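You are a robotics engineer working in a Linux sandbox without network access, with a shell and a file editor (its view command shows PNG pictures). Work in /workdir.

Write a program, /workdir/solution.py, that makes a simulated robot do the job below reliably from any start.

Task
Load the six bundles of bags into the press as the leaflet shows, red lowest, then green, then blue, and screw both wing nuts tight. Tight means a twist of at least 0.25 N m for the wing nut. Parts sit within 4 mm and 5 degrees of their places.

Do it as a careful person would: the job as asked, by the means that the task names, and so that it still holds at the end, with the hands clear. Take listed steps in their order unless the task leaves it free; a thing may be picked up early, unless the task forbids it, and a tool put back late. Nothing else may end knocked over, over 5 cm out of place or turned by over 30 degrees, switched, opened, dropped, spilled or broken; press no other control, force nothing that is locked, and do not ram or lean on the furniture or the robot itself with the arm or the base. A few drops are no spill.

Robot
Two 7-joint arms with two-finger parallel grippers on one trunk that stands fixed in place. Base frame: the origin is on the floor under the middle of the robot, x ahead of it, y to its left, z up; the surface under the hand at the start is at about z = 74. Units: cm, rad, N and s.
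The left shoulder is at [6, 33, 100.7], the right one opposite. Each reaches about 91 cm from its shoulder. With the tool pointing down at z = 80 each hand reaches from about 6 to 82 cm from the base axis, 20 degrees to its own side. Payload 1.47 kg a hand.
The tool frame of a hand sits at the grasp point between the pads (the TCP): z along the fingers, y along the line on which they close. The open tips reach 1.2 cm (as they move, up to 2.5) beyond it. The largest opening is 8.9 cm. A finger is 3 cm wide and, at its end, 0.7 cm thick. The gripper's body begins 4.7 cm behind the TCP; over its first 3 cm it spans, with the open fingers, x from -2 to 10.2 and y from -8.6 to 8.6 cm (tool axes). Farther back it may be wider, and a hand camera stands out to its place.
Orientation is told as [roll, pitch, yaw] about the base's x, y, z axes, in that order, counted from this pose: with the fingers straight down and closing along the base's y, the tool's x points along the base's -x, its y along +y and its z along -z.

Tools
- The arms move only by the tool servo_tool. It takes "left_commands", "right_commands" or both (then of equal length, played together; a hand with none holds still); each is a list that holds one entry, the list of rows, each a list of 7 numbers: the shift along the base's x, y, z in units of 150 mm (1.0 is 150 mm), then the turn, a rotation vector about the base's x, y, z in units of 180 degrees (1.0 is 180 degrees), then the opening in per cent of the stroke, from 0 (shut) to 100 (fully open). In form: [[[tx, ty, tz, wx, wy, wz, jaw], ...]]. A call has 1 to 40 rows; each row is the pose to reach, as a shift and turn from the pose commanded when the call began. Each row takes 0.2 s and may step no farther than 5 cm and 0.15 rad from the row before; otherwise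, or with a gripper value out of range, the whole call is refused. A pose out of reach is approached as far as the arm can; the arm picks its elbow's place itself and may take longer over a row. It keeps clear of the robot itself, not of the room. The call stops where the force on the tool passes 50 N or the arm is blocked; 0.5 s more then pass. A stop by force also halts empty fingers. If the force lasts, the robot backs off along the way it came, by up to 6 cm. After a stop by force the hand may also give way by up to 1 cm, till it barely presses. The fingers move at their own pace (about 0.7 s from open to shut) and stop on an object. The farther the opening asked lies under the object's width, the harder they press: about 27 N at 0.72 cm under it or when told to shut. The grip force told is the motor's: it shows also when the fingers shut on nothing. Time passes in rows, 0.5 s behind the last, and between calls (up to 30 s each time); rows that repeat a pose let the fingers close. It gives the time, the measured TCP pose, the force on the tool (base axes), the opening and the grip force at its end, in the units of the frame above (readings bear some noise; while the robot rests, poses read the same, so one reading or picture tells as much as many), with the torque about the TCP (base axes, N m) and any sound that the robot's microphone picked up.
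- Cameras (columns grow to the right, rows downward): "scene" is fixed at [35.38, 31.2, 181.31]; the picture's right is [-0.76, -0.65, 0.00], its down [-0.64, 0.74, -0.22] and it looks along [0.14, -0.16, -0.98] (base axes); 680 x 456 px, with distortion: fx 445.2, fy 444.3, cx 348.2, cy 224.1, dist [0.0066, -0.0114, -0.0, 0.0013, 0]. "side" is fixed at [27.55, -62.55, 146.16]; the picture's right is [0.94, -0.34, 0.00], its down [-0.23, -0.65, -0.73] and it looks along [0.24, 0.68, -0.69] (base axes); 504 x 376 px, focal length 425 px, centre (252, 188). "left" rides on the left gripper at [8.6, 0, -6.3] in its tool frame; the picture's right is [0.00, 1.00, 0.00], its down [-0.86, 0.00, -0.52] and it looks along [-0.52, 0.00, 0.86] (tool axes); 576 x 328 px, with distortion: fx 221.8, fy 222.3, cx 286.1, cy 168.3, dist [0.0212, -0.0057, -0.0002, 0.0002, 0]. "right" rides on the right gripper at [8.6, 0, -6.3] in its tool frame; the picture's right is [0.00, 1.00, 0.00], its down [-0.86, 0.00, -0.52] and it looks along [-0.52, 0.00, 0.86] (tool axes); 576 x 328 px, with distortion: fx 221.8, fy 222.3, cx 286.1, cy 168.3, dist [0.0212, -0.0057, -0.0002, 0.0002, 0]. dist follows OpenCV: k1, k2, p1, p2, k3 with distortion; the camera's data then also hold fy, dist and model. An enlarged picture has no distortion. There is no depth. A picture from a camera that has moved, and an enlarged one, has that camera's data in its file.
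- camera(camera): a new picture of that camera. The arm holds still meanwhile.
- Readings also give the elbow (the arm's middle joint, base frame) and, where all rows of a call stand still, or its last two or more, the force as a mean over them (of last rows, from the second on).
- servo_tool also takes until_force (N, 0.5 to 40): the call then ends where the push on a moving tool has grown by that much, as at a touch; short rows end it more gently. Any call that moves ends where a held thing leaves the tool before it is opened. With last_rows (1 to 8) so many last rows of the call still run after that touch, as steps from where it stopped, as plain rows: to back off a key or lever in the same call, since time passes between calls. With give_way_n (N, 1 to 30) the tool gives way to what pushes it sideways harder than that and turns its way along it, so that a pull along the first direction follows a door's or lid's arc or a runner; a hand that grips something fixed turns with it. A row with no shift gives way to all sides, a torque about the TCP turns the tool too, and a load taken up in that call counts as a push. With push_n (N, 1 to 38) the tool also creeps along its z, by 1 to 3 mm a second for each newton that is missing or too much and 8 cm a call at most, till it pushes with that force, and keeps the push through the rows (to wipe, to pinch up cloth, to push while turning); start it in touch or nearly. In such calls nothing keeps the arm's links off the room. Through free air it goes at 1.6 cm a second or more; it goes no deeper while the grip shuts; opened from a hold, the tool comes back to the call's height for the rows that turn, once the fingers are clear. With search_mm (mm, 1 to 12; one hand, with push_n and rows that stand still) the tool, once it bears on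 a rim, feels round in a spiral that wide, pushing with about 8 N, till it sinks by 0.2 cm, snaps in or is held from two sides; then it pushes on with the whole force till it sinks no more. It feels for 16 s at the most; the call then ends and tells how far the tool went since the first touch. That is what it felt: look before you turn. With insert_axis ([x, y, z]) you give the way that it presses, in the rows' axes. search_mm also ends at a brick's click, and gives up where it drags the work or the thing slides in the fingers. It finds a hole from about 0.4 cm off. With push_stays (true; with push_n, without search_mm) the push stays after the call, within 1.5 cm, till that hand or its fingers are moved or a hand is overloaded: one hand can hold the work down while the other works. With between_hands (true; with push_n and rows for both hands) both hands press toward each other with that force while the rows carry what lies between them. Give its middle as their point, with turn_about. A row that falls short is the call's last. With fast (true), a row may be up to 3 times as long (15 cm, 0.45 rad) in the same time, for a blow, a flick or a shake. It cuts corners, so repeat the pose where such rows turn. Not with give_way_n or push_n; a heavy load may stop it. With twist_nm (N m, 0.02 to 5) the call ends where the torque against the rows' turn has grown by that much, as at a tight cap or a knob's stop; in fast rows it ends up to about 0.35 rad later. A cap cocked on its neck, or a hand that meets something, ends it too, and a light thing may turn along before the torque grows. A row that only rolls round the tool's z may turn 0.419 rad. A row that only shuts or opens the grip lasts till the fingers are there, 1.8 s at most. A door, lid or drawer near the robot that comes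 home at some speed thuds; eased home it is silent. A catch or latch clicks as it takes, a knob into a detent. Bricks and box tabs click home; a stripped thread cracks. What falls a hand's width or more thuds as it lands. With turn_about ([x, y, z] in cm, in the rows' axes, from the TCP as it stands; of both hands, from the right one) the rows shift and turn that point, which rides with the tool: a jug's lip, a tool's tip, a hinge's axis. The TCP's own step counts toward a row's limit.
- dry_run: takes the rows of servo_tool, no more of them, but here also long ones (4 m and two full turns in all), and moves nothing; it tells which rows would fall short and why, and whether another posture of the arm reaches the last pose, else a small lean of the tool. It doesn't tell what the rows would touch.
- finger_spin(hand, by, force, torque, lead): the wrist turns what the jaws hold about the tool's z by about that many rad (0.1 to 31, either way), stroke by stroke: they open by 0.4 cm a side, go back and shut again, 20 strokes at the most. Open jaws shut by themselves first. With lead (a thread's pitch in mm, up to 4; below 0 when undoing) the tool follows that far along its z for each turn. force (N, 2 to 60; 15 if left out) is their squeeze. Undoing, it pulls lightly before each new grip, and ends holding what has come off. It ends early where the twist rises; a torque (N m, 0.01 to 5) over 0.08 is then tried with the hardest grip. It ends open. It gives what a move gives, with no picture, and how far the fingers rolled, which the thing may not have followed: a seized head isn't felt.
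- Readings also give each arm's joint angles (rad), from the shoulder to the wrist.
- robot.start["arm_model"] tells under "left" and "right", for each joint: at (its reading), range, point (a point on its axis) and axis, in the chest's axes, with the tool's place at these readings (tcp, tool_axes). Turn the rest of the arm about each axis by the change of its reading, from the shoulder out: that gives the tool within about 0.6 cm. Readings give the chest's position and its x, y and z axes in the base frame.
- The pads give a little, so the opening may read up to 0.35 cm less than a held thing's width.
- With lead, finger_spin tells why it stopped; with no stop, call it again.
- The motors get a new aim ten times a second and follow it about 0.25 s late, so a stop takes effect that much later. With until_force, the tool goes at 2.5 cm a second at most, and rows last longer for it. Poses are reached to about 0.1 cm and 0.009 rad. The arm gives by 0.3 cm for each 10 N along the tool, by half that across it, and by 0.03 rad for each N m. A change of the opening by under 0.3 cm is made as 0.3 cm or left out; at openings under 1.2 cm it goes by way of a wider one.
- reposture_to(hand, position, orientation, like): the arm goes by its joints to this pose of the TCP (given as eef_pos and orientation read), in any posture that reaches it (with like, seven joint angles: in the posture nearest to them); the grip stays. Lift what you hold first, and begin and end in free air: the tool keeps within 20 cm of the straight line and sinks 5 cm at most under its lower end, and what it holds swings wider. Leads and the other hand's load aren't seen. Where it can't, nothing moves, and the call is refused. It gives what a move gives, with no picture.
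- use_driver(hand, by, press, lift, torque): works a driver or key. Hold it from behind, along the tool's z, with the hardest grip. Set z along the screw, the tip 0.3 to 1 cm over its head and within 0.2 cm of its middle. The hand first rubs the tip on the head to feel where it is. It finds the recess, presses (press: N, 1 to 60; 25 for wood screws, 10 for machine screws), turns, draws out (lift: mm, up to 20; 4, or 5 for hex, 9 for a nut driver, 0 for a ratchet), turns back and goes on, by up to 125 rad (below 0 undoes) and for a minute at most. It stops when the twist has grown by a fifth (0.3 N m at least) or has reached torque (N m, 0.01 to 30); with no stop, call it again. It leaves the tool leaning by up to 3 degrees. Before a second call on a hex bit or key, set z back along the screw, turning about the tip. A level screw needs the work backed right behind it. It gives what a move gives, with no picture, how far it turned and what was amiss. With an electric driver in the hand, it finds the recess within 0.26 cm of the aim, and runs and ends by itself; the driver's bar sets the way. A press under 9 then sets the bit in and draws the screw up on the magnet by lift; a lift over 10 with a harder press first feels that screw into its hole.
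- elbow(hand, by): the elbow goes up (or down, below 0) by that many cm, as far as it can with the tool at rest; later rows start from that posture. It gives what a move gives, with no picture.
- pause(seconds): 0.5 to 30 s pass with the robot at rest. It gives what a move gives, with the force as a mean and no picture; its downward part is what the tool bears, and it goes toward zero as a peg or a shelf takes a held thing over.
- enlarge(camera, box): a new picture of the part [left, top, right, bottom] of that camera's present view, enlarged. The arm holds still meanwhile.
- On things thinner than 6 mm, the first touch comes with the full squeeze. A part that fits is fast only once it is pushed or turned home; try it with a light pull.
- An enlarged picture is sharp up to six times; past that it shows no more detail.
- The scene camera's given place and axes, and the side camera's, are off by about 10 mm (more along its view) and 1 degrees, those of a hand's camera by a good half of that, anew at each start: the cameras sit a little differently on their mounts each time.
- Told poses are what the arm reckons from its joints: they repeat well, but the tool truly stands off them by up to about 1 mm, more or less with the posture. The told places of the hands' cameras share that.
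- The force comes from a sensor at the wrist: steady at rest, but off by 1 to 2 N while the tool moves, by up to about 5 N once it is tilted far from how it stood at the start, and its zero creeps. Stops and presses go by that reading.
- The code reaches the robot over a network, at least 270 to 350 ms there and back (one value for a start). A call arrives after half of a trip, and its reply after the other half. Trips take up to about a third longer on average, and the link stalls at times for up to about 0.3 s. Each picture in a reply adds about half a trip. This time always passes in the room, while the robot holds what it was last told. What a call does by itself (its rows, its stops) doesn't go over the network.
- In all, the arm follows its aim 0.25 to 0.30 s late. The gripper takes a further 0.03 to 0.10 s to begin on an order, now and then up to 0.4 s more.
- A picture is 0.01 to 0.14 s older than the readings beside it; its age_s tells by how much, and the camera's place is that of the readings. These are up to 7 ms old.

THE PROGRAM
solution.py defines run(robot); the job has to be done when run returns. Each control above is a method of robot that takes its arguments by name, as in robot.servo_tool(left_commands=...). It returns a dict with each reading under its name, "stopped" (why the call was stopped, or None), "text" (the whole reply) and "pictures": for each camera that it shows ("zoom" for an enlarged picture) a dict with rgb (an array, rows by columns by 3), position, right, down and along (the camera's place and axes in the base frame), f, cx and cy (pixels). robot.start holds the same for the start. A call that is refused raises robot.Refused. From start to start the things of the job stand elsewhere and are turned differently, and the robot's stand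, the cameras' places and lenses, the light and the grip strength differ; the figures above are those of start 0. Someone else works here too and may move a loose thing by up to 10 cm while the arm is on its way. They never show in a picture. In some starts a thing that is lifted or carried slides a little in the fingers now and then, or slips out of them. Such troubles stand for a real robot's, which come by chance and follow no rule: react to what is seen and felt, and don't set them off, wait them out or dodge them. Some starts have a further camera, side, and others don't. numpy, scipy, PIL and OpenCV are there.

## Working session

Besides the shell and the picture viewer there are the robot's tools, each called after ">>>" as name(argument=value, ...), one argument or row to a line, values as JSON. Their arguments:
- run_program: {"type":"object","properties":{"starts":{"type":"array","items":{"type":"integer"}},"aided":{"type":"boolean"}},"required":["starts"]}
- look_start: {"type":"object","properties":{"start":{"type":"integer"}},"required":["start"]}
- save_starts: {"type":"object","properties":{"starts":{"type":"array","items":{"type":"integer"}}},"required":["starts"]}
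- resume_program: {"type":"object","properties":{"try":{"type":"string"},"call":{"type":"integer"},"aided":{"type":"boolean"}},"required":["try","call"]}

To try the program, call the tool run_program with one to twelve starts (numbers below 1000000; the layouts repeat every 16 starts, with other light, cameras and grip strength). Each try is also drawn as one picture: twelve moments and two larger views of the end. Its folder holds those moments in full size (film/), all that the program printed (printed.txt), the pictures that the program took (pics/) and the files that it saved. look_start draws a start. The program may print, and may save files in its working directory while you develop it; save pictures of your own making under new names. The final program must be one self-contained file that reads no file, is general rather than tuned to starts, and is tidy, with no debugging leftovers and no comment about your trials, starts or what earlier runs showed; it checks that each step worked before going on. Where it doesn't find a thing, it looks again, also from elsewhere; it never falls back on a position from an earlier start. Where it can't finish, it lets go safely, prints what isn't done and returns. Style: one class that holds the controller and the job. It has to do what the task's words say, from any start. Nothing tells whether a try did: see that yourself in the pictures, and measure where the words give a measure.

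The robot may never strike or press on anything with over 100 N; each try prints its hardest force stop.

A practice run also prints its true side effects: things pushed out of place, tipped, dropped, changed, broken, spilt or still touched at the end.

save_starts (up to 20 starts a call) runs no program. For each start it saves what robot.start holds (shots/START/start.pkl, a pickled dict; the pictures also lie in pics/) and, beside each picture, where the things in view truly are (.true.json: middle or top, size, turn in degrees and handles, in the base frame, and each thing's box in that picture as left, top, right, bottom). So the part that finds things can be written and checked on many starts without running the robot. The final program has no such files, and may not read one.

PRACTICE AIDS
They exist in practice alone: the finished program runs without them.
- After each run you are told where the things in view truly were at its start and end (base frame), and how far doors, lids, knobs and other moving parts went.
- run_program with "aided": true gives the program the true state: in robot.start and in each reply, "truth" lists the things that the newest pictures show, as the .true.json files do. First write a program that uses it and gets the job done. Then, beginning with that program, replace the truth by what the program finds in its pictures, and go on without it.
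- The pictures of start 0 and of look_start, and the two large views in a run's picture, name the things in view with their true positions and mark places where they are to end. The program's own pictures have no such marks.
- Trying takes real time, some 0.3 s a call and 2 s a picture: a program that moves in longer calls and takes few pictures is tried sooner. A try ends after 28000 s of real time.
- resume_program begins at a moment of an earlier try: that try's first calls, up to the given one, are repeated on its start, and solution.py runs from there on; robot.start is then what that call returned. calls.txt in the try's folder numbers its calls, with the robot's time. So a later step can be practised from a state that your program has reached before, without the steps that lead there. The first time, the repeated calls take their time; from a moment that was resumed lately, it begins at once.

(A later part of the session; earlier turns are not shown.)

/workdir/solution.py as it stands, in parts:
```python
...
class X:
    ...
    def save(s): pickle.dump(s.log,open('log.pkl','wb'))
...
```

```bash
cd /workdir
mkdir -p src; cat > src/a_geom.py <<'EOF'
"""Load the bag press as its leaflet shows and screw both wing nuts tight.

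Every part has a small solid model. The hand cameras, calibrated on the press bed, find the parts by
colour and measure them by fitting the models' edges, on the table and again in the fingers. Grasps
and arm postures are chosen against a model of the room, and every contact is made under a force limit.
Units: cm, rad, N, N m. Poses are 4 x 4 matrices in the base frame.
"""
from types import SimpleNamespace as Record

import cv2
import numpy as np
from scipy import ndimage
from scipy.spatial.transform import Rotation

UP = np.array([0.0, 0.0, 1.0])
DEG = np.pi / 180


# ---------------------------------------------------------------- poses

def frame(position=(0, 0, 0), axes=None):
    pose = np.eye(4)
    pose[:3, 3] = position
    if axes is not None:
        pose[:3, :3] = axes
    return pose


def turn(vector):
    return cv2.Rodrigues(np.asarray(vector, float))[0]


def turn_of(axes):
    return Rotation.from_matrix(axes).as_rotvec()


def flat(x, y, z, yaw=0.0):
    return frame((x, y, z), turn(UP * yaw))


def inverse(pose):
    return frame(-pose[:3, :3].T @ pose[:3, 3], pose[:3, :3].T)


def apply(pose, points):
    return np.asarray(points) @ pose[:3, :3].T + pose[:3, 3]


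def shifted(pose, shift):
    return frame(pose[:3, 3] + shift, pose[:3, :3])


def turned(pose, vector, pivot):
    axes = turn(vector)
    return frame(pivot + axes @ (pose[:3, 3] - pivot), axes @ pose[:3, :3])


def between(a, b, share):
    return frame(a[:3, 3] + share * (b[:3, 3] - a[:3, 3]),
                 turn(share * turn_of(b[:3, :3] @ a[:3, :3].T)) @ a[:3, :3])


def bearing(vector):
    return np.arctan2(vector[1], vector[0])


def heading(angle):
    return np.array([np.cos(angle), np.sin(angle), 0.0])


def wrap(angle, period=2 * np.pi):
    return (angle + period / 2) % period - period / 2


def tool_axes(side, lean=0.0):
    """Tool axes with the camera toward the bearing `side` and the fingers leaning that way."""
    z = heading(side) * np.sin(lean) - UP * np.cos(lean)
    x = heading(side) * np.cos(lean) + UP * np.sin(lean)
    return np.c_[x, np.cross(z, x), z]


# ---------------------------------------------------------------- solid models

def prism(outline, low, high, place=None, smooth=False, solid=True):
    """A convex outline (counter-clockwise) drawn out along z; if not solid, just the rims of a hole."""
    a = np.array(outline, float)
    b, count = np.roll(a, -1, 0), len(a)
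    side = np.c_[(b - a)[:, 1], (a - b)[:, 0], np.zeros(count)]
    side /= np.linalg.norm(side, axis=1)[:, None]
    up = np.tile(UP, (count, 1))
    a0, a1, b0, b1 = (np.c_[ring, np.full(count, z)] for ring in (a, b) for z in (low, high))
    piece = Record(start=np.r_[a1, a0, a0], end=np.r_[b1, b0, a1], face1=np.r_[up, -up, side],
                   face2=np.r_[side, side, np.roll(side, 1, 0)] if solid else np.r_[up, -up, side],
                   sharp=np.r_[np.ones(2 * count, bool), np.full(count, not smooth)], solid=solid,
                   normals=np.r_[side, [UP, -UP]], anchors=np.r_[a0, a1[:1], a0[:1]])
    if place is not None:
        for name in ("start", "end", "anchors"):
            setattr(piece, name, apply(place, getattr(piece, name)))
        for name in ("face1", "face2", "normals"):
            setattr(piece, name, getattr(piece, name) @ place[:3, :3].T)
    return piece


def block(x, y, half_x, half_y, low, high, place=None):
    return prism([(x - half_x, y - half_y), (x + half_x, y - half_y), (x + half_x, y + half_y),
                  (x - half_x, y + half_y)], low, high, place)


def cylinder(x, y, radius, low, high, solid=True, sides=32):
    angles = np.arange(sides) * 2 * np.pi / sides
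    return prism(np.c_[x + radius * np.cos(angles), y + radius * np.sin(angles)], low, high, None, True, solid)


def model(pieces, spacing):
    """Points along all edges, and the bounding planes of all solid pieces."""
    def joined(name):
        return np.concatenate([getattr(piece, name) for piece in pieces])

    start, span = joined("start"), joined("end") - joined("start")
    length = np.linalg.norm(span, axis=1)
    counts = np.maximum(1, np.round(length / spacing).astype(int))
    edge = np.repeat(np.arange(len(start)), counts)
    share = np.concatenate([(np.arange(count) + 0.5) / count for count in counts])
    solids = [piece for piece in pieces if piece.solid]
    return Record(points=start[edge] + span[edge] * share[:, None], tangents=(span / length[:, None])[edge],
                  face1=joined("face1")[edge], face2=joined("face2")[edge], sharp=joined("sharp")[edge],
                  corners=start, middle=(start.min(0) + start.max(0)) / 2,
                  normals=np.concatenate([piece.normals for piece in solids]),
                  offsets=np.concatenate([(piece.normals * piece.anchors).sum(1) for piece in solids]),
                  firsts=np.cumsum([0] + [len(piece.normals) for piece in solids[:-1]]))


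def distances(shape, points):
    """How far each point is outside the shape, at least; negative inside."""
    return np.maximum.reduceat(points @ shape.normals.T - shape.offsets, shape.firsts, axis=1).min(1)


def hidden(shape, points, eye):
    """Which of the points the shape hides from the eye."""
    rate = (eye - points) @ shape.normals.T
    rate[np.abs(rate) < 1e-9] = 1e-9
    crossing = (shape.offsets - 0.015 - points @ shape.normals.T) / rate
    enter = np.maximum.reduceat(np.where(rate < 0, crossing, 0), shape.firsts, axis=1)
    leave = np.minimum.reduceat(np.where(rate > 0, crossing, 1), shape.firsts, axis=1)
    return (np.maximum(enter, 0) < np.minimum(leave, 1)).any(1)


# ---------------------------------------------------------------- measuring in pictures

def project(view, points):
    local = apply(inverse(view.pose), points)
    return local[..., :2] / np.maximum(local[..., 2:], 1e-3) * view.focal + view.centre


def in_sight(view, points, blockers):
    """Which points lie within the picture and behind none of the (shape, pose) blockers."""
    pixels = project(view, points)
    seen = ((pixels > 3) & (pixels < np.array(view.rgb.shape[1::-1]) - 4)).all(1)
    for shape, pose in blockers:
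        back = inverse(pose)
        seen[seen] = ~hidden(shape, apply(back, points[seen]), apply(back, view.pose[:3, 3]))
    return seen


def outline_in_view(view, shape, pose, axes, blockers):
    """The visible edge points, and how they move across their edges with the part's and the camera's pose."""
    sight = apply(inverse(pose), view.pose[:3, 3]) - shape.points
    front1, front2 = (sight * shape.face1).sum(1) > 0, (sight * shape.face2).sum(1) > 0
    chosen = np.flatnonzero(np.where(shape.sharp, front1 | front2, front1 ^ front2))
    chosen = chosen[in_sight(view, apply(pose, shape.points[chosen]), [(shape, pose), *view.blockers, *blockers])]
    world = apply(pose, shape.points[chosen])
    pixels = project(view, world)
    along = project(view, world + 0.02 * shape.tangents[chosen] @ pose[:3, :3].T) - pixels
    along /= np.linalg.norm(along, axis=1)[:, None] + 1e-12
    across = np.c_[-along[:, 1], along[:, 0]]
    local = apply(inverse(view.pose), world)
    gain = across * view.focal / local[:, 2:]
    gain = np.c_[gain, -(gain * local[:, :2]).sum(1) / local[:, 2]]
    pull = gain @ view.pose[:3, :3].T
    slopes = np.c_[pull @ axes, np.cross(world - apply(pose, shape.middle), pull) @ axes,
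                   -gain, np.cross(gain, local)]
    return Record(view=view, pixels=pixels, along=along, across=across, slopes=slopes)


def edge_profiles(outline, stride, reach):
    """Colour contrast across each edge point, at 2 * reach + 1 places that lie `stride` pixels apart."""
    image = cv2.GaussianBlur(outline.view.rgb.astype(np.float32), (0, 0), max(0.8, 0.7 * stride))
    steps = np.arange(-reach - 1, reach + 2)[:, None] * stride
    colours = 0
    for side in (-1.5, 0, 1.5):
        at = (outline.pixels + side * outline.along)[:, None] + outline.across[:, None] * steps
        colours = colours + cv2.remap(image, at.astype(np.float32), None, cv2.INTER_CUBIC,
                                      borderMode=cv2.BORDER_REPLICATE) / 3
    contrast = np.linalg.norm(colours[:, 2:] - colours[:, :-2], axis=2) / min(1.0, stride)
    peaks = contrast == ndimage.maximum_filter1d(contrast, 3, axis=1)
    peaks[:, [0, -1]] = False
    return contrast, np.where(peaks & (contrast > 6), contrast / (contrast + 20), 0)


def search_edges(outlines, spread):
    """The step, within the spread, that lays most of the model's edges on edges of the pictures."""
    reach, tables, slopes = 40, [], []
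    for outline in outlines:
        stride = max(0.7, 2.2 * np.median(np.linalg.norm(outline.slopes * spread, axis=1)) / reach)
        tables.append(edge_profiles(outline, stride, reach)[1])
        slopes.append(outline.slopes * spread / stride)
    random = np.random.default_rng(0)
    some = random.permutation(sum(map(len, tables)))[:700]
    table, slopes = np.concatenate(tables)[some], np.concatenate(slopes)[some].astype(np.float32)
    steps = random.normal(0, 0.8, (3000, len(spread)))
    steps[0] = 0
    scale = np.median(np.linalg.norm(slopes, axis=1)) + 1e-6
    for width in (4, 3, 2, 1.5, 1.2, 1):
        bell = -0.5 * (np.arange(-10, 11) / width) ** 2
        soft = np.exp(ndimage.grey_dilation(np.log(table + 1e-6), structure=bell[None]))
        soft[:, 0] = soft[:, -1] = soft.mean(1)
        places = np.clip(np.rint(steps.astype(np.float32) @ slopes.T).astype(int) + reach, 0, 2 * reach)
        scores = soft[np.arange(len(soft)), places].mean(1) - 0.003 * (steps ** 2).sum(1)
        best = steps[np.argsort(-scores)[:60]]
        steps = np.r_[best, np.repeat(best, 25, 0) + random.normal(0, 0.7 * width / scale, (1500, len(spread)))]
    return best[0] * spread


def settle_edges(outlines, spread, so_far, width):
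    """A robust least-squares step onto the nearest edges, and the share of points that then lie on one."""
    misses, weights, slopes = [], [], []
    for outline in outlines:
        grain = max(1.0, outline.view.focal[0] / 600)
        reach, rows = int(2 * width * grain) + 2, np.arange(len(outline.pixels))
        contrast, peaks = edge_profiles(outline, 0.5, reach)
        liking = peaks * np.exp(-0.5 * (np.arange(-reach, reach + 1) / (0.6 * reach)) ** 2)
        at = np.clip(liking.argmax(1), 1, 2 * reach - 1)
        before, here, after = (contrast[rows, at + k] for k in (-1, 0, 1))
        fraction = np.clip(0.5 * (before - after) / np.minimum(before - 2 * here + after, -1e-6), -0.5, 0.5)
        misses.append(0.5 * (at - reach + fraction) / grain)
        weights.append(peaks[rows, at])
        slopes.append(outline.slopes * spread / grain)
    miss, weight, slope = map(np.concatenate, (misses, weights, slopes))
    step = np.zeros(len(spread))
    for _ in range(6):
        trust = weight / (1 + ((miss - slope @ step) / (0.5 * width)) ** 2) ** 2
        step = np.linalg.solve(slope.T @ (slope * trust[:, None]) + np.eye(len(spread)),
                               slope.T @ (trust * miss) - so_far / spread)
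    return step * spread, np.mean((np.abs(miss - slope @ step) < 1.2) & (weight > 0))


def fit(views, shape, pose, spread, axes=np.eye(3), blockers=(), mount_spread=(0, 0), searches=(1, 0.3)):
    """Fit a part's pose, and the camera's mount if that is given a spread, to the edges in the views.

    The spread tells how far off the three shifts and three turns, along `axes`, may be.
    """
    spread = np.r_[spread, np.repeat(mount_spread, 3)] + 1e-7
    so_far, mount, support, points = np.zeros(12), np.eye(4), 0.0, 0
    for share, width in [(share, None) for share in searches] + [(None, width) for width in (3, 2, 1.5)]:
        outlines = [outline_in_view(view, shape, pose, axes, blockers) for view in views]
        outlines = [outline for outline in outlines if len(outline.pixels) > 10]
        points = sum(len(outline.pixels) for outline in outlines)
        if not outlines:
            return Record(pose=pose, mount=mount, support=0.0, points=0)
        if share:
            step = search_edges(outlines, spread * share)
        else:
            step, support = settle_edges(outlines, spread, so_far, width)
        so_far += step
        pose = shifted(turned(pose, axes @ step[3:6], apply(pose, shape.middle)), axes @ step[:3])
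        change = frame(step[6:9], turn(step[9:]))
        mount = mount @ change
        for view in views:
            view.pose = view.pose @ change
    return Record(pose=pose, mount=mount, support=support, points=points)
EOF
cat > dev/util.py <<'EOF'
import sys,pickle,glob,json,time
sys.path.insert(0,'/workdir/src')
from a_geom import *
np.set_printoptions(precision=3,suppress=True,linewidth=170)
def mkv(pic,D=np.eye(4)):
    img=pic['rgb']; fy=pic.get('fy',pic['f'])
    if pic.get('dist') is not None:
        K=np.array([[pic['f'],0,pic['cx']-.5],[0,fy,pic['cy']-.5],[0,0,1]])
        mx,my=cv2.initUndistortRectifyMap(K,np.array(pic['dist'],float),None,K,img.shape[1::-1],cv2.CV_32FC1)
        img=cv2.remap(img,mx,my,cv2.INTER_CUBIC,borderMode=cv2.BORDER_REPLICATE)
    told=frame(pic['position'],Rotation.from_matrix(np.c_[pic['right'],pic['down'],pic['along']]).as_matrix())
    return Record(rgb=img,focal=np.array([pic['f'],fy]),centre=np.array([pic['cx'],pic['cy']])-.5,told=told,pose=told@D,blockers=[])
def draw(v,items,sc=1,blockers=()):
    im=cv2.resize(v.rgb[:,:,::-1],None,fx=sc,fy=sc,interpolation=cv2.INTER_CUBIC).copy()
    for m,T in items:
        for u in (outline_in_view(v,m,T,np.eye(3),blockers).pixels+.5)*sc:
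            im[max(0,int(u[1]-.5)):int(u[1]+1.5),max(0,int(u[0]-.5)):int(u[0]+1.5)]=(255,0,255)
    return im
def grid(ims,cols):
    H=max(i.shape[0] for i in ims); W=max(i.shape[1] for i in ims)
    M=np.zeros(((len(ims)+cols-1)//cols*H,cols*W,3),np.uint8)
    for k,i in enumerate(ims): M[k//cols*H:k//cols*H+i.shape[0],k%cols*W:k%cols*W+i.shape[1]]=i
    return M
def ps(T): return f'{T[:3,3]} {np.degrees(Rotation.from_matrix(T[:3,:3]).as_euler("xyz")).round(2)}'
def p6(T): return f'{T[:3,3]} {np.degrees(turn_of(T[:3,:3])).round(2)}'
EOF
cat > dev/t1.py <<'EOF'
from util import *
def bed():
    hx,hy,h,rw,rl,rh,fx,fy,fw,fh,rx,rr,top,nr,nh,th=[10.75,5.75,2.0,1.0,5.2,2.9,6.4,4.95,0.25,2.3,8.85,0.5,18.2,0.4,0.2,13.3]
    ps=[block(0,0,hx,hy,0,h),block(0,0,rw,rl,h,rh)]
    for s in(-1,1):
        ps+=[block(s*(fx+fw/2),0,fw/2,fy+fw,h,fh),block(0,s*(fy+fw/2),fx,fw/2,h,fh),cylinder(s*rx,0,rr,h,th,sides=16),cylinder(s*rx,0,rr,th,top-nh,sides=16),cylinder(s*rx,0,nr,top-nh,top,sides=16)]
    return model(ps,0.3)
if __name__=='__main__':
  m=bed()
  for run,T,ns in [('005_start2',flat(63.9,15.6,74,-97*DEG),[f'bed{k}_0' for k in range(7)]),('004_start0',flat(63.4,10.9,74,-85*DEG),[f'z{k}' for k in range(8)])]:
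    L={n:p for n,p,r in pickle.load(open(f'../runs/{run}/log.pkl','rb'))}
    for off in [(0,0,0),(.7,-.7,0)]:
        V=[mkv(L[n]) for n in ns]; t=time.time()
        r=fit(V,m,shifted(T,off),[.7,.7,.1,0,0,2*DEG],mount_spread=(.7,.8*DEG),searches=(1,.6,.3,.15))
        print(ps(r.pose),p6(r.mount),r.support,r.points,time.time()-t)
        r2=fit(V,m,r.pose,[.3,.3,.3,0,0,1*DEG],mount_spread=(.3,.5*DEG),searches=(.3,))
        print('   ',ps(r2.pose),p6(r.mount@r2.mount),r2.support,[round(fit([v],m,r2.pose,np.zeros(6),searches=()).support,2) for v in V])
    np.save(f'D_{run}.npy',r.mount@r2.mount)
EOF
cd dev; python3 t1.py
```

```text
[63.933 15.674 74.116] [  0.    -0.   -97.72] [-0.672 -0.624 -1.428] [-0.1  -0.89  1.  ] 0.8163056018459172 7801 0.6989359855651855
    [63.932 15.674 74.12 ] [  0.    -0.   -97.62] [-0.702 -0.621 -1.436] [-0.1  -0.84  0.91] 0.8183799025890798 [np.float64(0.72), np.float64(0.64), np.float64(0.73), np.float64(0.94), np.float64(0.91), np.float64(0.92), np.float64(0.88)]
[63.932 15.674 74.117] [  0.     0.   -96.44] [-0.974 -0.649 -1.428] [-0.17 -0.47 -0.27] 0.8055626762368624 7802 0.6330969333648682
    [63.928 15.678 74.125] [  0.     0.   -96.38] [-1.005 -0.645 -1.442] [-0.17 -0.41 -0.31] 0.8087424689142417 [np.float64(0.68), np.float64(0.65), np.float64(0.71), np.float64(0.95), np.float64(0.89), np.float64(0.94), np.float64(0.85)]
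[63.561 10.975 73.909] [ -0.    -0.   -85.61] [-0.263  0.536  0.158] [-0.25 -0.24 -0.21] 0.8461228329525602 7441 0.6553189754486084
    [63.564 10.976 73.905] [ -0.    -0.   -85.62] [-0.242  0.517  0.153] [-0.28 -0.28 -0.2 ] 0.8458954722558109 [np.float64(0.93), np.float64(0.92), np.float64(0.88), np.float64(0.86), np.float64(0.65), np.float64(0.87), np.float64(0.6), np.float64(0.91)]
[63.559 10.97  73.911] [ -0.     0.   -85.65] [-0.297  0.589  0.176] [-0.17 -0.19 -0.16] 0.8449498327759197 7475 0.6391363143920898
    [63.563 10.976 73.906] [ -0.     0.   -85.62] [-0.246  0.519  0.153] [-0.28 -0.27 -0.2 ] 0.846701598817681 [np.float64(0.93), np.float64(0.92), np.float64(0.88), np.float64(0.85), np.float64(0.65), np.float64(0.87), np.float64(0.59), np.float64(0.9)]
```

```bash
cd /workdir/dev; cat > t2.py <<'EOF'
from t1 import *
from scipy.optimize import least_squares
m=bed()
for run,T,ns in [('005_start2',flat(63.93,15.67,74.1,-97*DEG),[f'bed{k}_0' for k in range(7)]),('004_start0',flat(63.56,10.97,73.9,-85.6*DEG),[f'z{k}' for k in range(8)])]:
    LL=pickle.load(open(f'../runs/{run}/log.pkl','rb')); L={n:p for n,p,r in LL}; Rd={n:r for n,p,r in LL}
    D=np.load(f'D_{run}.npy'); obs=[]
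    for n in ns:
        v=mkv(L[n],D); r=fit([v],m,T,[.3,.3,.3,.5*DEG,.5*DEG,1*DEG],searches=(1,.3)); r=fit([v],m,r.pose,[.3,.3,.3,.5*DEG,.5*DEG,1*DEG],searches=())
        print(n,ps(r.pose),round(r.support,2),r.points,Rd[n]['left_joint angles'])
        obs.append((v.told,inverse(v.pose)@r.pose))
    P=np.array([[-10,-5,2],[10,-5,2],[10,5,2],[-10,5,2],[0,0,12.]])
    def res(x):
        Dx=frame(x[:3],turn(x[3:6])); B=frame(T[:3,3]+x[6:9],turn(x[9:12])@T[:3,:3])
        return np.concatenate([(apply(t@Dx@o,P)-apply(B,P)).ravel() for t,o in obs])
    s=least_squares(res,np.zeros(12)); print('D',s.x[:3],np.degrees(s.x[3:6]),'B',s.x[6:9],np.degrees(s.x[9:])); print(s.fun.reshape(len(obs),5,3).mean(1).T, s.fun.std())
EOF
python3 t2.py
```

```text
bed0_0 [63.898 15.812 73.962] [ -0.21   0.06 -96.32] 0.93 1079 [0.45, -0.016, -0.098, 2.124, -0.349, 0.55, 0.607]
bed1_0 [63.981 15.946 74.091] [  0.1   -0.57 -96.32] 0.95 1218 [0.286, -0.335, 0.091, 2.585, -1.698, 0.283, 1.946]
bed2_0 [63.911 15.565 74.114] [ -0.47  -0.41 -96.48] 0.87 1117 [0.274, 0.986, -0.058, 0.457, 0.033, 1.655, 0.248]
bed3_0 [63.925 15.645 74.137] [ -0.02  -0.09 -96.42] 0.95 1041 [0.188, 0.51, 0.208, 1.178, 0.065, 1.405, -1.216]
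bed4_0 [63.866 15.64  74.219] [ -0.12  -0.22 -96.32] 0.87 1166 [0.049, 0.278, 0.374, 1.517, -0.037, 1.429, -2.374]
bed5_0 [63.907 15.72  74.049] [  0.03   0.15 -96.47] 0.96 1136 [0.18, 0.365, 0.119, 1.482, 0.112, 1.077, -0.632]
bed6_0 [63.96  15.436 73.789] [  0.32  -0.79 -96.45] 0.93 1050 [0.487, 0.469, -0.229, 1.236, -0.155, 1.429, 1.525]
D [-0.839 -0.463 -1.517] [ 0.137 -0.586  0.383] B [-0.012 -0.014  0.014] [-0.231 -0.029 -0.079]
[[-0.011  0.032  0.053 -0.026 -0.084 -0.037  0.074]
 [ 0.08   0.254 -0.12  -0.052  0.005 -0.001 -0.166]
 [-0.083  0.044  0.058  0.082  0.161 -0.    -0.263]] 0.11359228309279894
z0 [63.554 10.966 73.843] [ -0.01  -0.04 -85.6 ] 0.94 1086 [0.426, -0.08, 0.052, 2.215, -0.449, 0.567, 0.806]
z1 [63.59  10.951 73.866] [  0.11  -0.05 -85.61] 0.94 1114 [0.239, -0.297, 0.278, 2.566, -1.361, 0.328, 1.749]
z2 [63.563 11.001 73.877] [ -0.02  -0.04 -85.58] 0.87 1154 [0.335, 0.492, 0.049, 1.309, -0.021, 1.342, 0.384]
z3 [63.579 11.039 73.641] [  0.19   1.29 -85.62] 0.93 844 [-0.08, 0.356, 0.264, 1.571, 0.483, 1.173, -1.583]
z4 [63.508 10.872 73.991] [ -0.13  -0.25 -85.58] 0.97 554 [0.101, 0.391, 0.154, 1.438, -0.056, 1.321, -1.312]
z5 [63.545 10.973 73.954] [ -0.24   0.11 -85.46] 0.86 1123 [0.084, 0.218, 0.379, 1.693, -0.084, 1.244, -2.398]
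z6 [63.632 10.802 73.877] [ -0.29  -0.53 -85.62] 0.84 769 [-0.049, -0.215, 0.253, 2.229, 0.272, 0.93, -0.812]
z7 [63.565 10.99  73.855] [ -0.1    0.24 -85.5 ] 0.95 765 [0.295, 0.524, 0.452, 1.286, -0.464, 1.491, 1.99]
D [-0.168  0.417  0.169] [-0.478 -0.381 -0.365] B [ 0.003 -0.006 -0.077] [0.177 0.104 0.156]
[[-0.023  0.013 -0.022 -0.013 -0.043  0.01   0.083 -0.005]
 [ 0.014  0.     0.048  0.009 -0.043  0.033 -0.081  0.02 ]
 [-0.014  0.008  0.014 -0.197  0.1    0.127 -0.011 -0.027]] 0.07982952753923554
```

```bash
cd /workdir && ls -la . src dev runs shots | head -120
```

```text
.:
total 48
drwxr-xr-x  8 agent agent  4096 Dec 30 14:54 .
drwxr-xr-x 22 root  root   4096 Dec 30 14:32 ..
drwxr-xr-x  2 agent agent  4096 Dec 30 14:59 dev
drwxr-xr-x  2 agent agent  4096 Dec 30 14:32 pics
drwxr-xr-x  8 agent agent  4096 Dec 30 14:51 runs
drwxr-xr-x 18 agent agent  4096 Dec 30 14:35 shots
-rw-r--r--  1 agent agent 11730 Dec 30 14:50 solution.py
drwxr-xr-x  2 agent agent  4096 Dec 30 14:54 src
drwxr-xr-x  3 agent agent  4096 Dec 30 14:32 start0

dev:
total 100
drwxr-xr-x 2 agent agent 4096 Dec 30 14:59 .
drwxr-xr-x 8 agent agent 4096 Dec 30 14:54 ..
-rw-r--r-- 1 agent agent  256 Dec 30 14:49 D2.npy
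-rw-r--r-- 1 agent agent  256 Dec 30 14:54 D_004_start0.npy
-rw-r--r-- 1 agent agent  256 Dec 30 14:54 D_005_start2.npy
-rw-r--r-- 1 agent agent  787 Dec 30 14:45 ba1.py
-rw-r--r-- 1 agent agent 2068 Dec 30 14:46 ba2.py
-rw-r--r-- 1 agent agent 2180 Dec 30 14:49 ba3.py
-rw-r--r-- 1 agent agent 9964 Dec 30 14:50 base.py
-rw-r--r-- 1 agent agent 1025 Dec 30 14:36 e1.py
-rw-r--r-- 1 agent agent 1519 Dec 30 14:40 e2.py
-rw-r--r-- 1 agent agent 1225 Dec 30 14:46 e3.py
-rw-r--r-- 1 agent agent  322 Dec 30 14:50 e4.py
-rw-r--r-- 1 agent agent 1766 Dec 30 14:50 e5.py
-rw-r--r-- 1 agent agent 1457 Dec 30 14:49 kin0.py
-rw-r--r-- 1 agent agent 3700 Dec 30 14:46 lib0.py
-rw-r--r-- 1 agent agent  685 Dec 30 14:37 mont.py
-rw-r--r-- 1 agent agent 1256 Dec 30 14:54 t1.py
-rw-r--r-- 1 agent agent 1110 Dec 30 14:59 t2.py
-rw-r--r-- 1 agent agent 1531 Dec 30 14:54 util.py
-rw-r--r-- 1 agent agent 5164 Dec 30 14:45 vis0.py
-rw-r--r-- 1 agent agent  728 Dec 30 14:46 x.npy

runs:
total 32
drwxr-xr-x 8 agent agent 4096 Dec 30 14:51 .
drwxr-xr-x 8 agent agent 4096 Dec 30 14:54 ..
drwxr-xr-x 4 agent agent 4096 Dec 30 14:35 002_start0
drwxr-xr-x 4 agent agent 4096 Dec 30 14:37 003_start0
drwxr-xr-x 4 agent agent 4096 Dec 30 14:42 004_start0
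drwxr-xr-x 4 agent agent 4096 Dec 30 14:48 005_start2
drwxr-xr-x 4 agent agent 4096 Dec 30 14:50 006_start2
drwxr-xr-x 4 agent agent 4096 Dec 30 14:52 007_start2

shots:
total 72
drwxr-xr-x 18 agent agent 4096 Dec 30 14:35 .
drwxr-xr-x  8 agent agent 4096 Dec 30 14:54 ..
drwxr-xr-x  3 agent agent 4096 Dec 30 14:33 0
drwxr-xr-x  3 agent agent 4096 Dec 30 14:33 1
drwxr-xr-x  3 agent agent 4096 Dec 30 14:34 10
drwxr-xr-x  3 agent agent 4096 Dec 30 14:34 11
drwxr-xr-x  3 agent agent 4096 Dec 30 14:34 12
drwxr-xr-x  3 agent agent 4096 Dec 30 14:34 13
drwxr-xr-x  3 agent agent 4096 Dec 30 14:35 14
drwxr-xr-x  3 agent agent 4096 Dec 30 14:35 15
drwxr-xr-x  3 agent agent 4096 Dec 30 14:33 2
drwxr-xr-x  3 agent agent 4096 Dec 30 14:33 3
drwxr-xr-x  3 agent agent 4096 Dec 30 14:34 4
drwxr-xr-x  3 agent agent 4096 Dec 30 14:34 5
drwxr-xr-x  3 agent agent 4096 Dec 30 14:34 6
drwxr-xr-x  3 agent agent 4096 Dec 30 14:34 7
drwxr-xr-x  3 agent agent 4096 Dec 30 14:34 8
drwxr-xr-x  3 agent agent 4096 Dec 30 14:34 9

src:
total 24
drwxr-xr-x 2 agent agent  4096 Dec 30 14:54 .
drwxr-xr-x 8 agent agent  4096 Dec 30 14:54 ..
-rw-r--r-- 1 agent agent 12622 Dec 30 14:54 a_geom.py
```

```bash
cd /workdir && cat src/a_geom.py
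```

```text
"""Load the bag press as its leaflet shows and screw both wing nuts tight.

Every part has a small solid model. The hand cameras, calibrated on the press bed, find the parts by
colour and measure them by fitting the models' edges, on the table and again in the fingers. Grasps
and arm postures are chosen against a model of the room, and every contact is made under a force limit.
Units: cm, rad, N, N m. Poses are 4 x 4 matrices in the base frame.
"""
from types import SimpleNamespace as Record

import cv2
import numpy as np
from scipy import ndimage
from scipy.spatial.transform import Rotation

UP = np.array([0.0, 0.0, 1.0])
DEG = np.pi / 180


# ---------------------------------------------------------------- poses

def frame(position=(0, 0, 0), axes=None):
    pose = np.eye(4)
    pose[:3, 3] = position
    if axes is not None:
        pose[:3, :3] = axes
    return pose


def turn(vector):
    return cv2.Rodrigues(np.asarray(vector, float))[0]


def turn_of(axes):
    return Rotation.from_matrix(axes).as_rotvec()


def flat(x, y, z, yaw=0.0):
    return frame((x, y, z), turn(UP * yaw))


def inverse(pose):
    return frame(-pose[:3, :3].T @ pose[:3, 3], pose[:3, :3].T)


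def apply(pose, points):
    return np.asarray(points) @ pose[:3, :3].T + pose[:3, 3]


def shifted(pose, shift):
    return frame(pose[:3, 3] + shift, pose[:3, :3])


def turned(pose, vector, pivot):
    axes = turn(vector)
    return frame(pivot + axes @ (pose[:3, 3] - pivot), axes @ pose[:3, :3])


def between(a, b, share):
    return frame(a[:3, 3] + share * (b[:3, 3] - a[:3, 3]),
                 turn(share * turn_of(b[:3, :3] @ a[:3, :3].T)) @ a[:3, :3])


def bearing(vector):
    return np.arctan2(vector[1], vector[0])


def heading(angle):
    return np.array([np.cos(angle), np.sin(angle), 0.0])


def wrap(angle, period=2 * np.pi):
    return (angle + period / 2) % period - period / 2


def tool_axes(side, lean=0.0):
    """Tool axes with the camera toward the bearing `side` and the fingers leaning that way."""
    z = heading(side) * np.sin(lean) - UP * np.cos(lean)
    x = heading(side) * np.cos(lean) + UP * np.sin(lean)
    return np.c_[x, np.cross(z, x), z]


# ---------------------------------------------------------------- solid models

def prism(outline, low, high, place=None, smooth=False, solid=True):
    """A convex outline (counter-clockwise) drawn out along z; if not solid, just the rims of a hole."""
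    a = np.array(outline, float)
    b, count = np.roll(a, -1, 0), len(a)
    side = np.c_[(b - a)[:, 1], (a - b)[:, 0], np.zeros(count)]
    side /= np.linalg.norm(side, axis=1)[:, None]
    up = np.tile(UP, (count, 1))
    a0, a1, b0, b1 = (np.c_[ring, np.full(count, z)] for ring in (a, b) for z in (low, high))
    piece = Record(start=np.r_[a1, a0, a0], end=np.r_[b1, b0, a1], face1=np.r_[up, -up, side],
                   face2=np.r_[side, side, np.roll(side, 1, 0)] if solid else np.r_[up, -up, side],
                   sharp=np.r_[np.ones(2 * count, bool), np.full(count, not smooth)], solid=solid,
                   normals=np.r_[side, [UP, -UP]], anchors=np.r_[a0, a1[:1], a0[:1]])
    if place is not None:
        for name in ("start", "end", "anchors"):
            setattr(piece, name, apply(place, getattr(piece, name)))
        for name in ("face1", "face2", "normals"):
            setattr(piece, name, getattr(piece, name) @ place[:3, :3].T)
    return piece


def block(x, y, half_x, half_y, low, high, place=None):
    return prism([(x - half_x, y - half_y), (x + half_x, y - half_y), (x + half_x, y + half_y),
                  (x - half_x, y + half_y)], low, high, place)


def cylinder(x, y, radius, low, high, solid=True, sides=32):
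    angles = np.arange(sides) * 2 * np.pi / sides
    return prism(np.c_[x + radius * np.cos(angles), y + radius * np.sin(angles)], low, high, None, True, solid)


def model(pieces, spacing):
    """Points along all edges, and the bounding planes of all solid pieces."""
    def joined(name):
        return np.concatenate([getattr(piece, name) for piece in pieces])

    start, span = joined("start"), joined("end") - joined("start")
    length = np.linalg.norm(span, axis=1)
    counts = np.maximum(1, np.round(length / spacing).astype(int))
    edge = np.repeat(np.arange(len(start)), counts)
    share = np.concatenate([(np.arange(count) + 0.5) / count for count in counts])
    solids = [piece for piece in pieces if piece.solid]
    return Record(points=start[edge] + span[edge] * share[:, None], tangents=(span / length[:, None])[edge],
                  face1=joined("face1")[edge], face2=joined("face2")[edge], sharp=joined("sharp")[edge],
                  corners=start, middle=(start.min(0) + start.max(0)) / 2,
                  normals=np.concatenate([piece.normals for piece in solids]),
                  offsets=np.concatenate([(piece.normals * piece.anchors).sum(1) for piece in solids]),
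                  firsts=np.cumsum([0] + [len(piece.normals) for piece in solids[:-1]]))


def distances(shape, points):
    """How far each point is outside the shape, at least; negative inside."""
    return np.maximum.reduceat(points @ shape.normals.T - shape.offsets, shape.firsts, axis=1).min(1)


def hidden(shape, points, eye):
    """Which of the points the shape hides from the eye."""
    rate = (eye - points) @ shape.normals.T
    rate[np.abs(rate) < 1e-9] = 1e-9
    crossing = (shape.offsets - 0.015 - points @ shape.normals.T) / rate
    enter = np.maximum.reduceat(np.where(rate < 0, crossing, 0), shape.firsts, axis=1)
    leave = np.minimum.reduceat(np.where(rate > 0, crossing, 1), shape.firsts, axis=1)
    return (np.maximum(enter, 0) < np.minimum(leave, 1)).any(1)


# ---------------------------------------------------------------- measuring in pictures

def project(view, points):
    local = apply(inverse(view.pose), points)
    return local[..., :2] / np.maximum(local[..., 2:], 1e-3) * view.focal + view.centre


def in_sight(view, points, blockers):
    """Which points lie within the picture and behind none of the (shape, pose) blockers."""
    pixels = project(view, points)
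    seen = ((pixels > 3) & (pixels < np.array(view.rgb.shape[1::-1]) - 4)).all(1)
    for shape, pose in blockers:
        back = inverse(pose)
        seen[seen] = ~hidden(shape, apply(back, points[seen]), apply(back, view.pose[:3, 3]))
    return seen


def outline_in_view(view, shape, pose, axes, blockers):
    """The visible edge points, and how they move across their edges with the part's and the camera's pose."""
    sight = apply(inverse(pose), view.pose[:3, 3]) - shape.points
    front1, front2 = (sight * shape.face1).sum(1) > 0, (sight * shape.face2).sum(1) > 0
    chosen = np.flatnonzero(np.where(shape.sharp, front1 | front2, front1 ^ front2))
    chosen = chosen[in_sight(view, apply(pose, shape.points[chosen]), [(shape, pose), *view.blockers, *blockers])]
    world = apply(pose, shape.points[chosen])
    pixels = project(view, world)
    along = project(view, world + 0.02 * shape.tangents[chosen] @ pose[:3, :3].T) - pixels
    along /= np.linalg.norm(along, axis=1)[:, None] + 1e-12
    across = np.c_[-along[:, 1], along[:, 0]]
    local = apply(inverse(view.pose), world)
    gain = across * view.focal / local[:, 2:]
    gain = np.c_[gain, -(gain * local[:, :2]).sum(1) / local[:, 2]]
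    pull = gain @ view.pose[:3, :3].T
    slopes = np.c_[pull @ axes, np.cross(world - apply(pose, shape.middle), pull) @ axes,
                   -gain, np.cross(gain, local)]
    return Record(view=view, pixels=pixels, along=along, across=across, slopes=slopes)


def edge_profiles(outline, stride, reach):
    """Colour contrast across each edge point, at 2 * reach + 1 places that lie `stride` pixels apart."""
    image = cv2.GaussianBlur(outline.view.rgb.astype(np.float32), (0, 0), max(0.8, 0.7 * stride))
    steps = np.arange(-reach - 1, reach + 2)[:, None] * stride
    colours = 0
    for side in (-1.5, 0, 1.5):
        at = (outline.pixels + side * outline.along)[:, None] + outline.across[:, None] * steps
        colours = colours + cv2.remap(image, at.astype(np.float32), None, cv2.INTER_CUBIC,
                                      borderMode=cv2.BORDER_REPLICATE) / 3
    contrast = np.linalg.norm(colours[:, 2:] - colours[:, :-2], axis=2) / min(1.0, stride)
    peaks = contrast == ndimage.maximum_filter1d(contrast, 3, axis=1)
    peaks[:, [0, -1]] = False
    return contrast, np.where(peaks & (contrast > 6), contrast / (contrast + 20), 0)


def search_edges(outlines, spread):
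    """The step, within the spread, that lays most of the model's edges on edges of the pictures."""
    reach, tables, slopes = 40, [], []
    for outline in outlines:
        stride = max(0.7, 2.2 * np.median(np.linalg.norm(outline.slopes * spread, axis=1)) / reach)
        tables.append(edge_profiles(outline, stride, reach)[1])
        slopes.append(outline.slopes * spread / stride)
    random = np.random.default_rng(0)
    some = random.permutation(sum(map(len, tables)))[:700]
    table, slopes = np.concatenate(tables)[some], np.concatenate(slopes)[some].astype(np.float32)
    steps = random.normal(0, 0.8, (3000, len(spread)))
    steps[0] = 0
    scale = np.median(np.linalg.norm(slopes, axis=1)) + 1e-6
    for width in (4, 3, 2, 1.5, 1.2, 1):
        bell = -0.5 * (np.arange(-10, 11) / width) ** 2
        soft = np.exp(ndimage.grey_dilation(np.log(table + 1e-6), structure=bell[None]))
        soft[:, 0] = soft[:, -1] = soft.mean(1)
        places = np.clip(np.rint(steps.astype(np.float32) @ slopes.T).astype(int) + reach, 0, 2 * reach)
        scores = soft[np.arange(len(soft)), places].mean(1) - 0.003 * (steps ** 2).sum(1)
        best = steps[np.argsort(-scores)[:60]]
        steps = np.r_[best, np.repeat(best, 25, 0) + random.normal(0, 0.7 * width / scale, (1500, len(spread)))]
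    return best[0] * spread


def settle_edges(outlines, spread, so_far, width):
    """A robust least-squares step onto the nearest edges, and the share of points that then lie on one."""
    misses, weights, slopes = [], [], []
    for outline in outlines:
        grain = max(1.0, outline.view.focal[0] / 600)
        reach, rows = int(2 * width * grain) + 2, np.arange(len(outline.pixels))
        contrast, peaks = edge_profiles(outline, 0.5, reach)
        liking = peaks * np.exp(-0.5 * (np.arange(-reach, reach + 1) / (0.6 * reach)) ** 2)
        at = np.clip(liking.argmax(1), 1, 2 * reach - 1)
        before, here, after = (contrast[rows, at + k] for k in (-1, 0, 1))
        fraction = np.clip(0.5 * (before - after) / np.minimum(before - 2 * here + after, -1e-6), -0.5, 0.5)
        misses.append(0.5 * (at - reach + fraction) / grain)
        weights.append(peaks[rows, at])
        slopes.append(outline.slopes * spread / grain)
    miss, weight, slope = map(np.concatenate, (misses, weights, slopes))
    step = np.zeros(len(spread))
    for _ in range(6):
        trust = weight / (1 + ((miss - slope @ step) / (0.5 * width)) ** 2) ** 2
        step = np.linalg.solve(slope.T @ (slope * trust[:, None]) + np.eye(len(spread)),
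                               slope.T @ (trust * miss) - so_far / spread)
    return step * spread, np.mean((np.abs(miss - slope @ step) < 1.2) & (weight > 0))


def fit(views, shape, pose, spread, axes=np.eye(3), blockers=(), mount_spread=(0, 0), searches=(1, 0.3)):
    """Fit a part's pose, and the camera's mount if that is given a spread, to the edges in the views.

    The spread tells how far off the three shifts and three turns, along `axes`, may be.
    """
    spread = np.r_[spread, np.repeat(mount_spread, 3)] + 1e-7
    so_far, mount, support, points = np.zeros(12), np.eye(4), 0.0, 0
    for share, width in [(share, None) for share in searches] + [(None, width) for width in (3, 2, 1.5)]:
        outlines = [outline_in_view(view, shape, pose, axes, blockers) for view in views]
        outlines = [outline for outline in outlines if len(outline.pixels) > 10]
        points = sum(len(outline.pixels) for outline in outlines)
        if not outlines:
            return Record(pose=pose, mount=mount, support=0.0, points=0)
        if share:
            step = search_edges(outlines, spread * share)
        else:
            step, support = settle_edges(outlines, spread, so_far, width)
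        so_far += step
        pose = shifted(turned(pose, axes @ step[3:6], apply(pose, shape.middle)), axes @ step[:3])
        change = frame(step[6:9], turn(step[9:]))
        mount = mount @ change
        for view in views:
            view.pose = view.pose @ change
    return Record(pose=pose, mount=mount, support=support, points=points)
```

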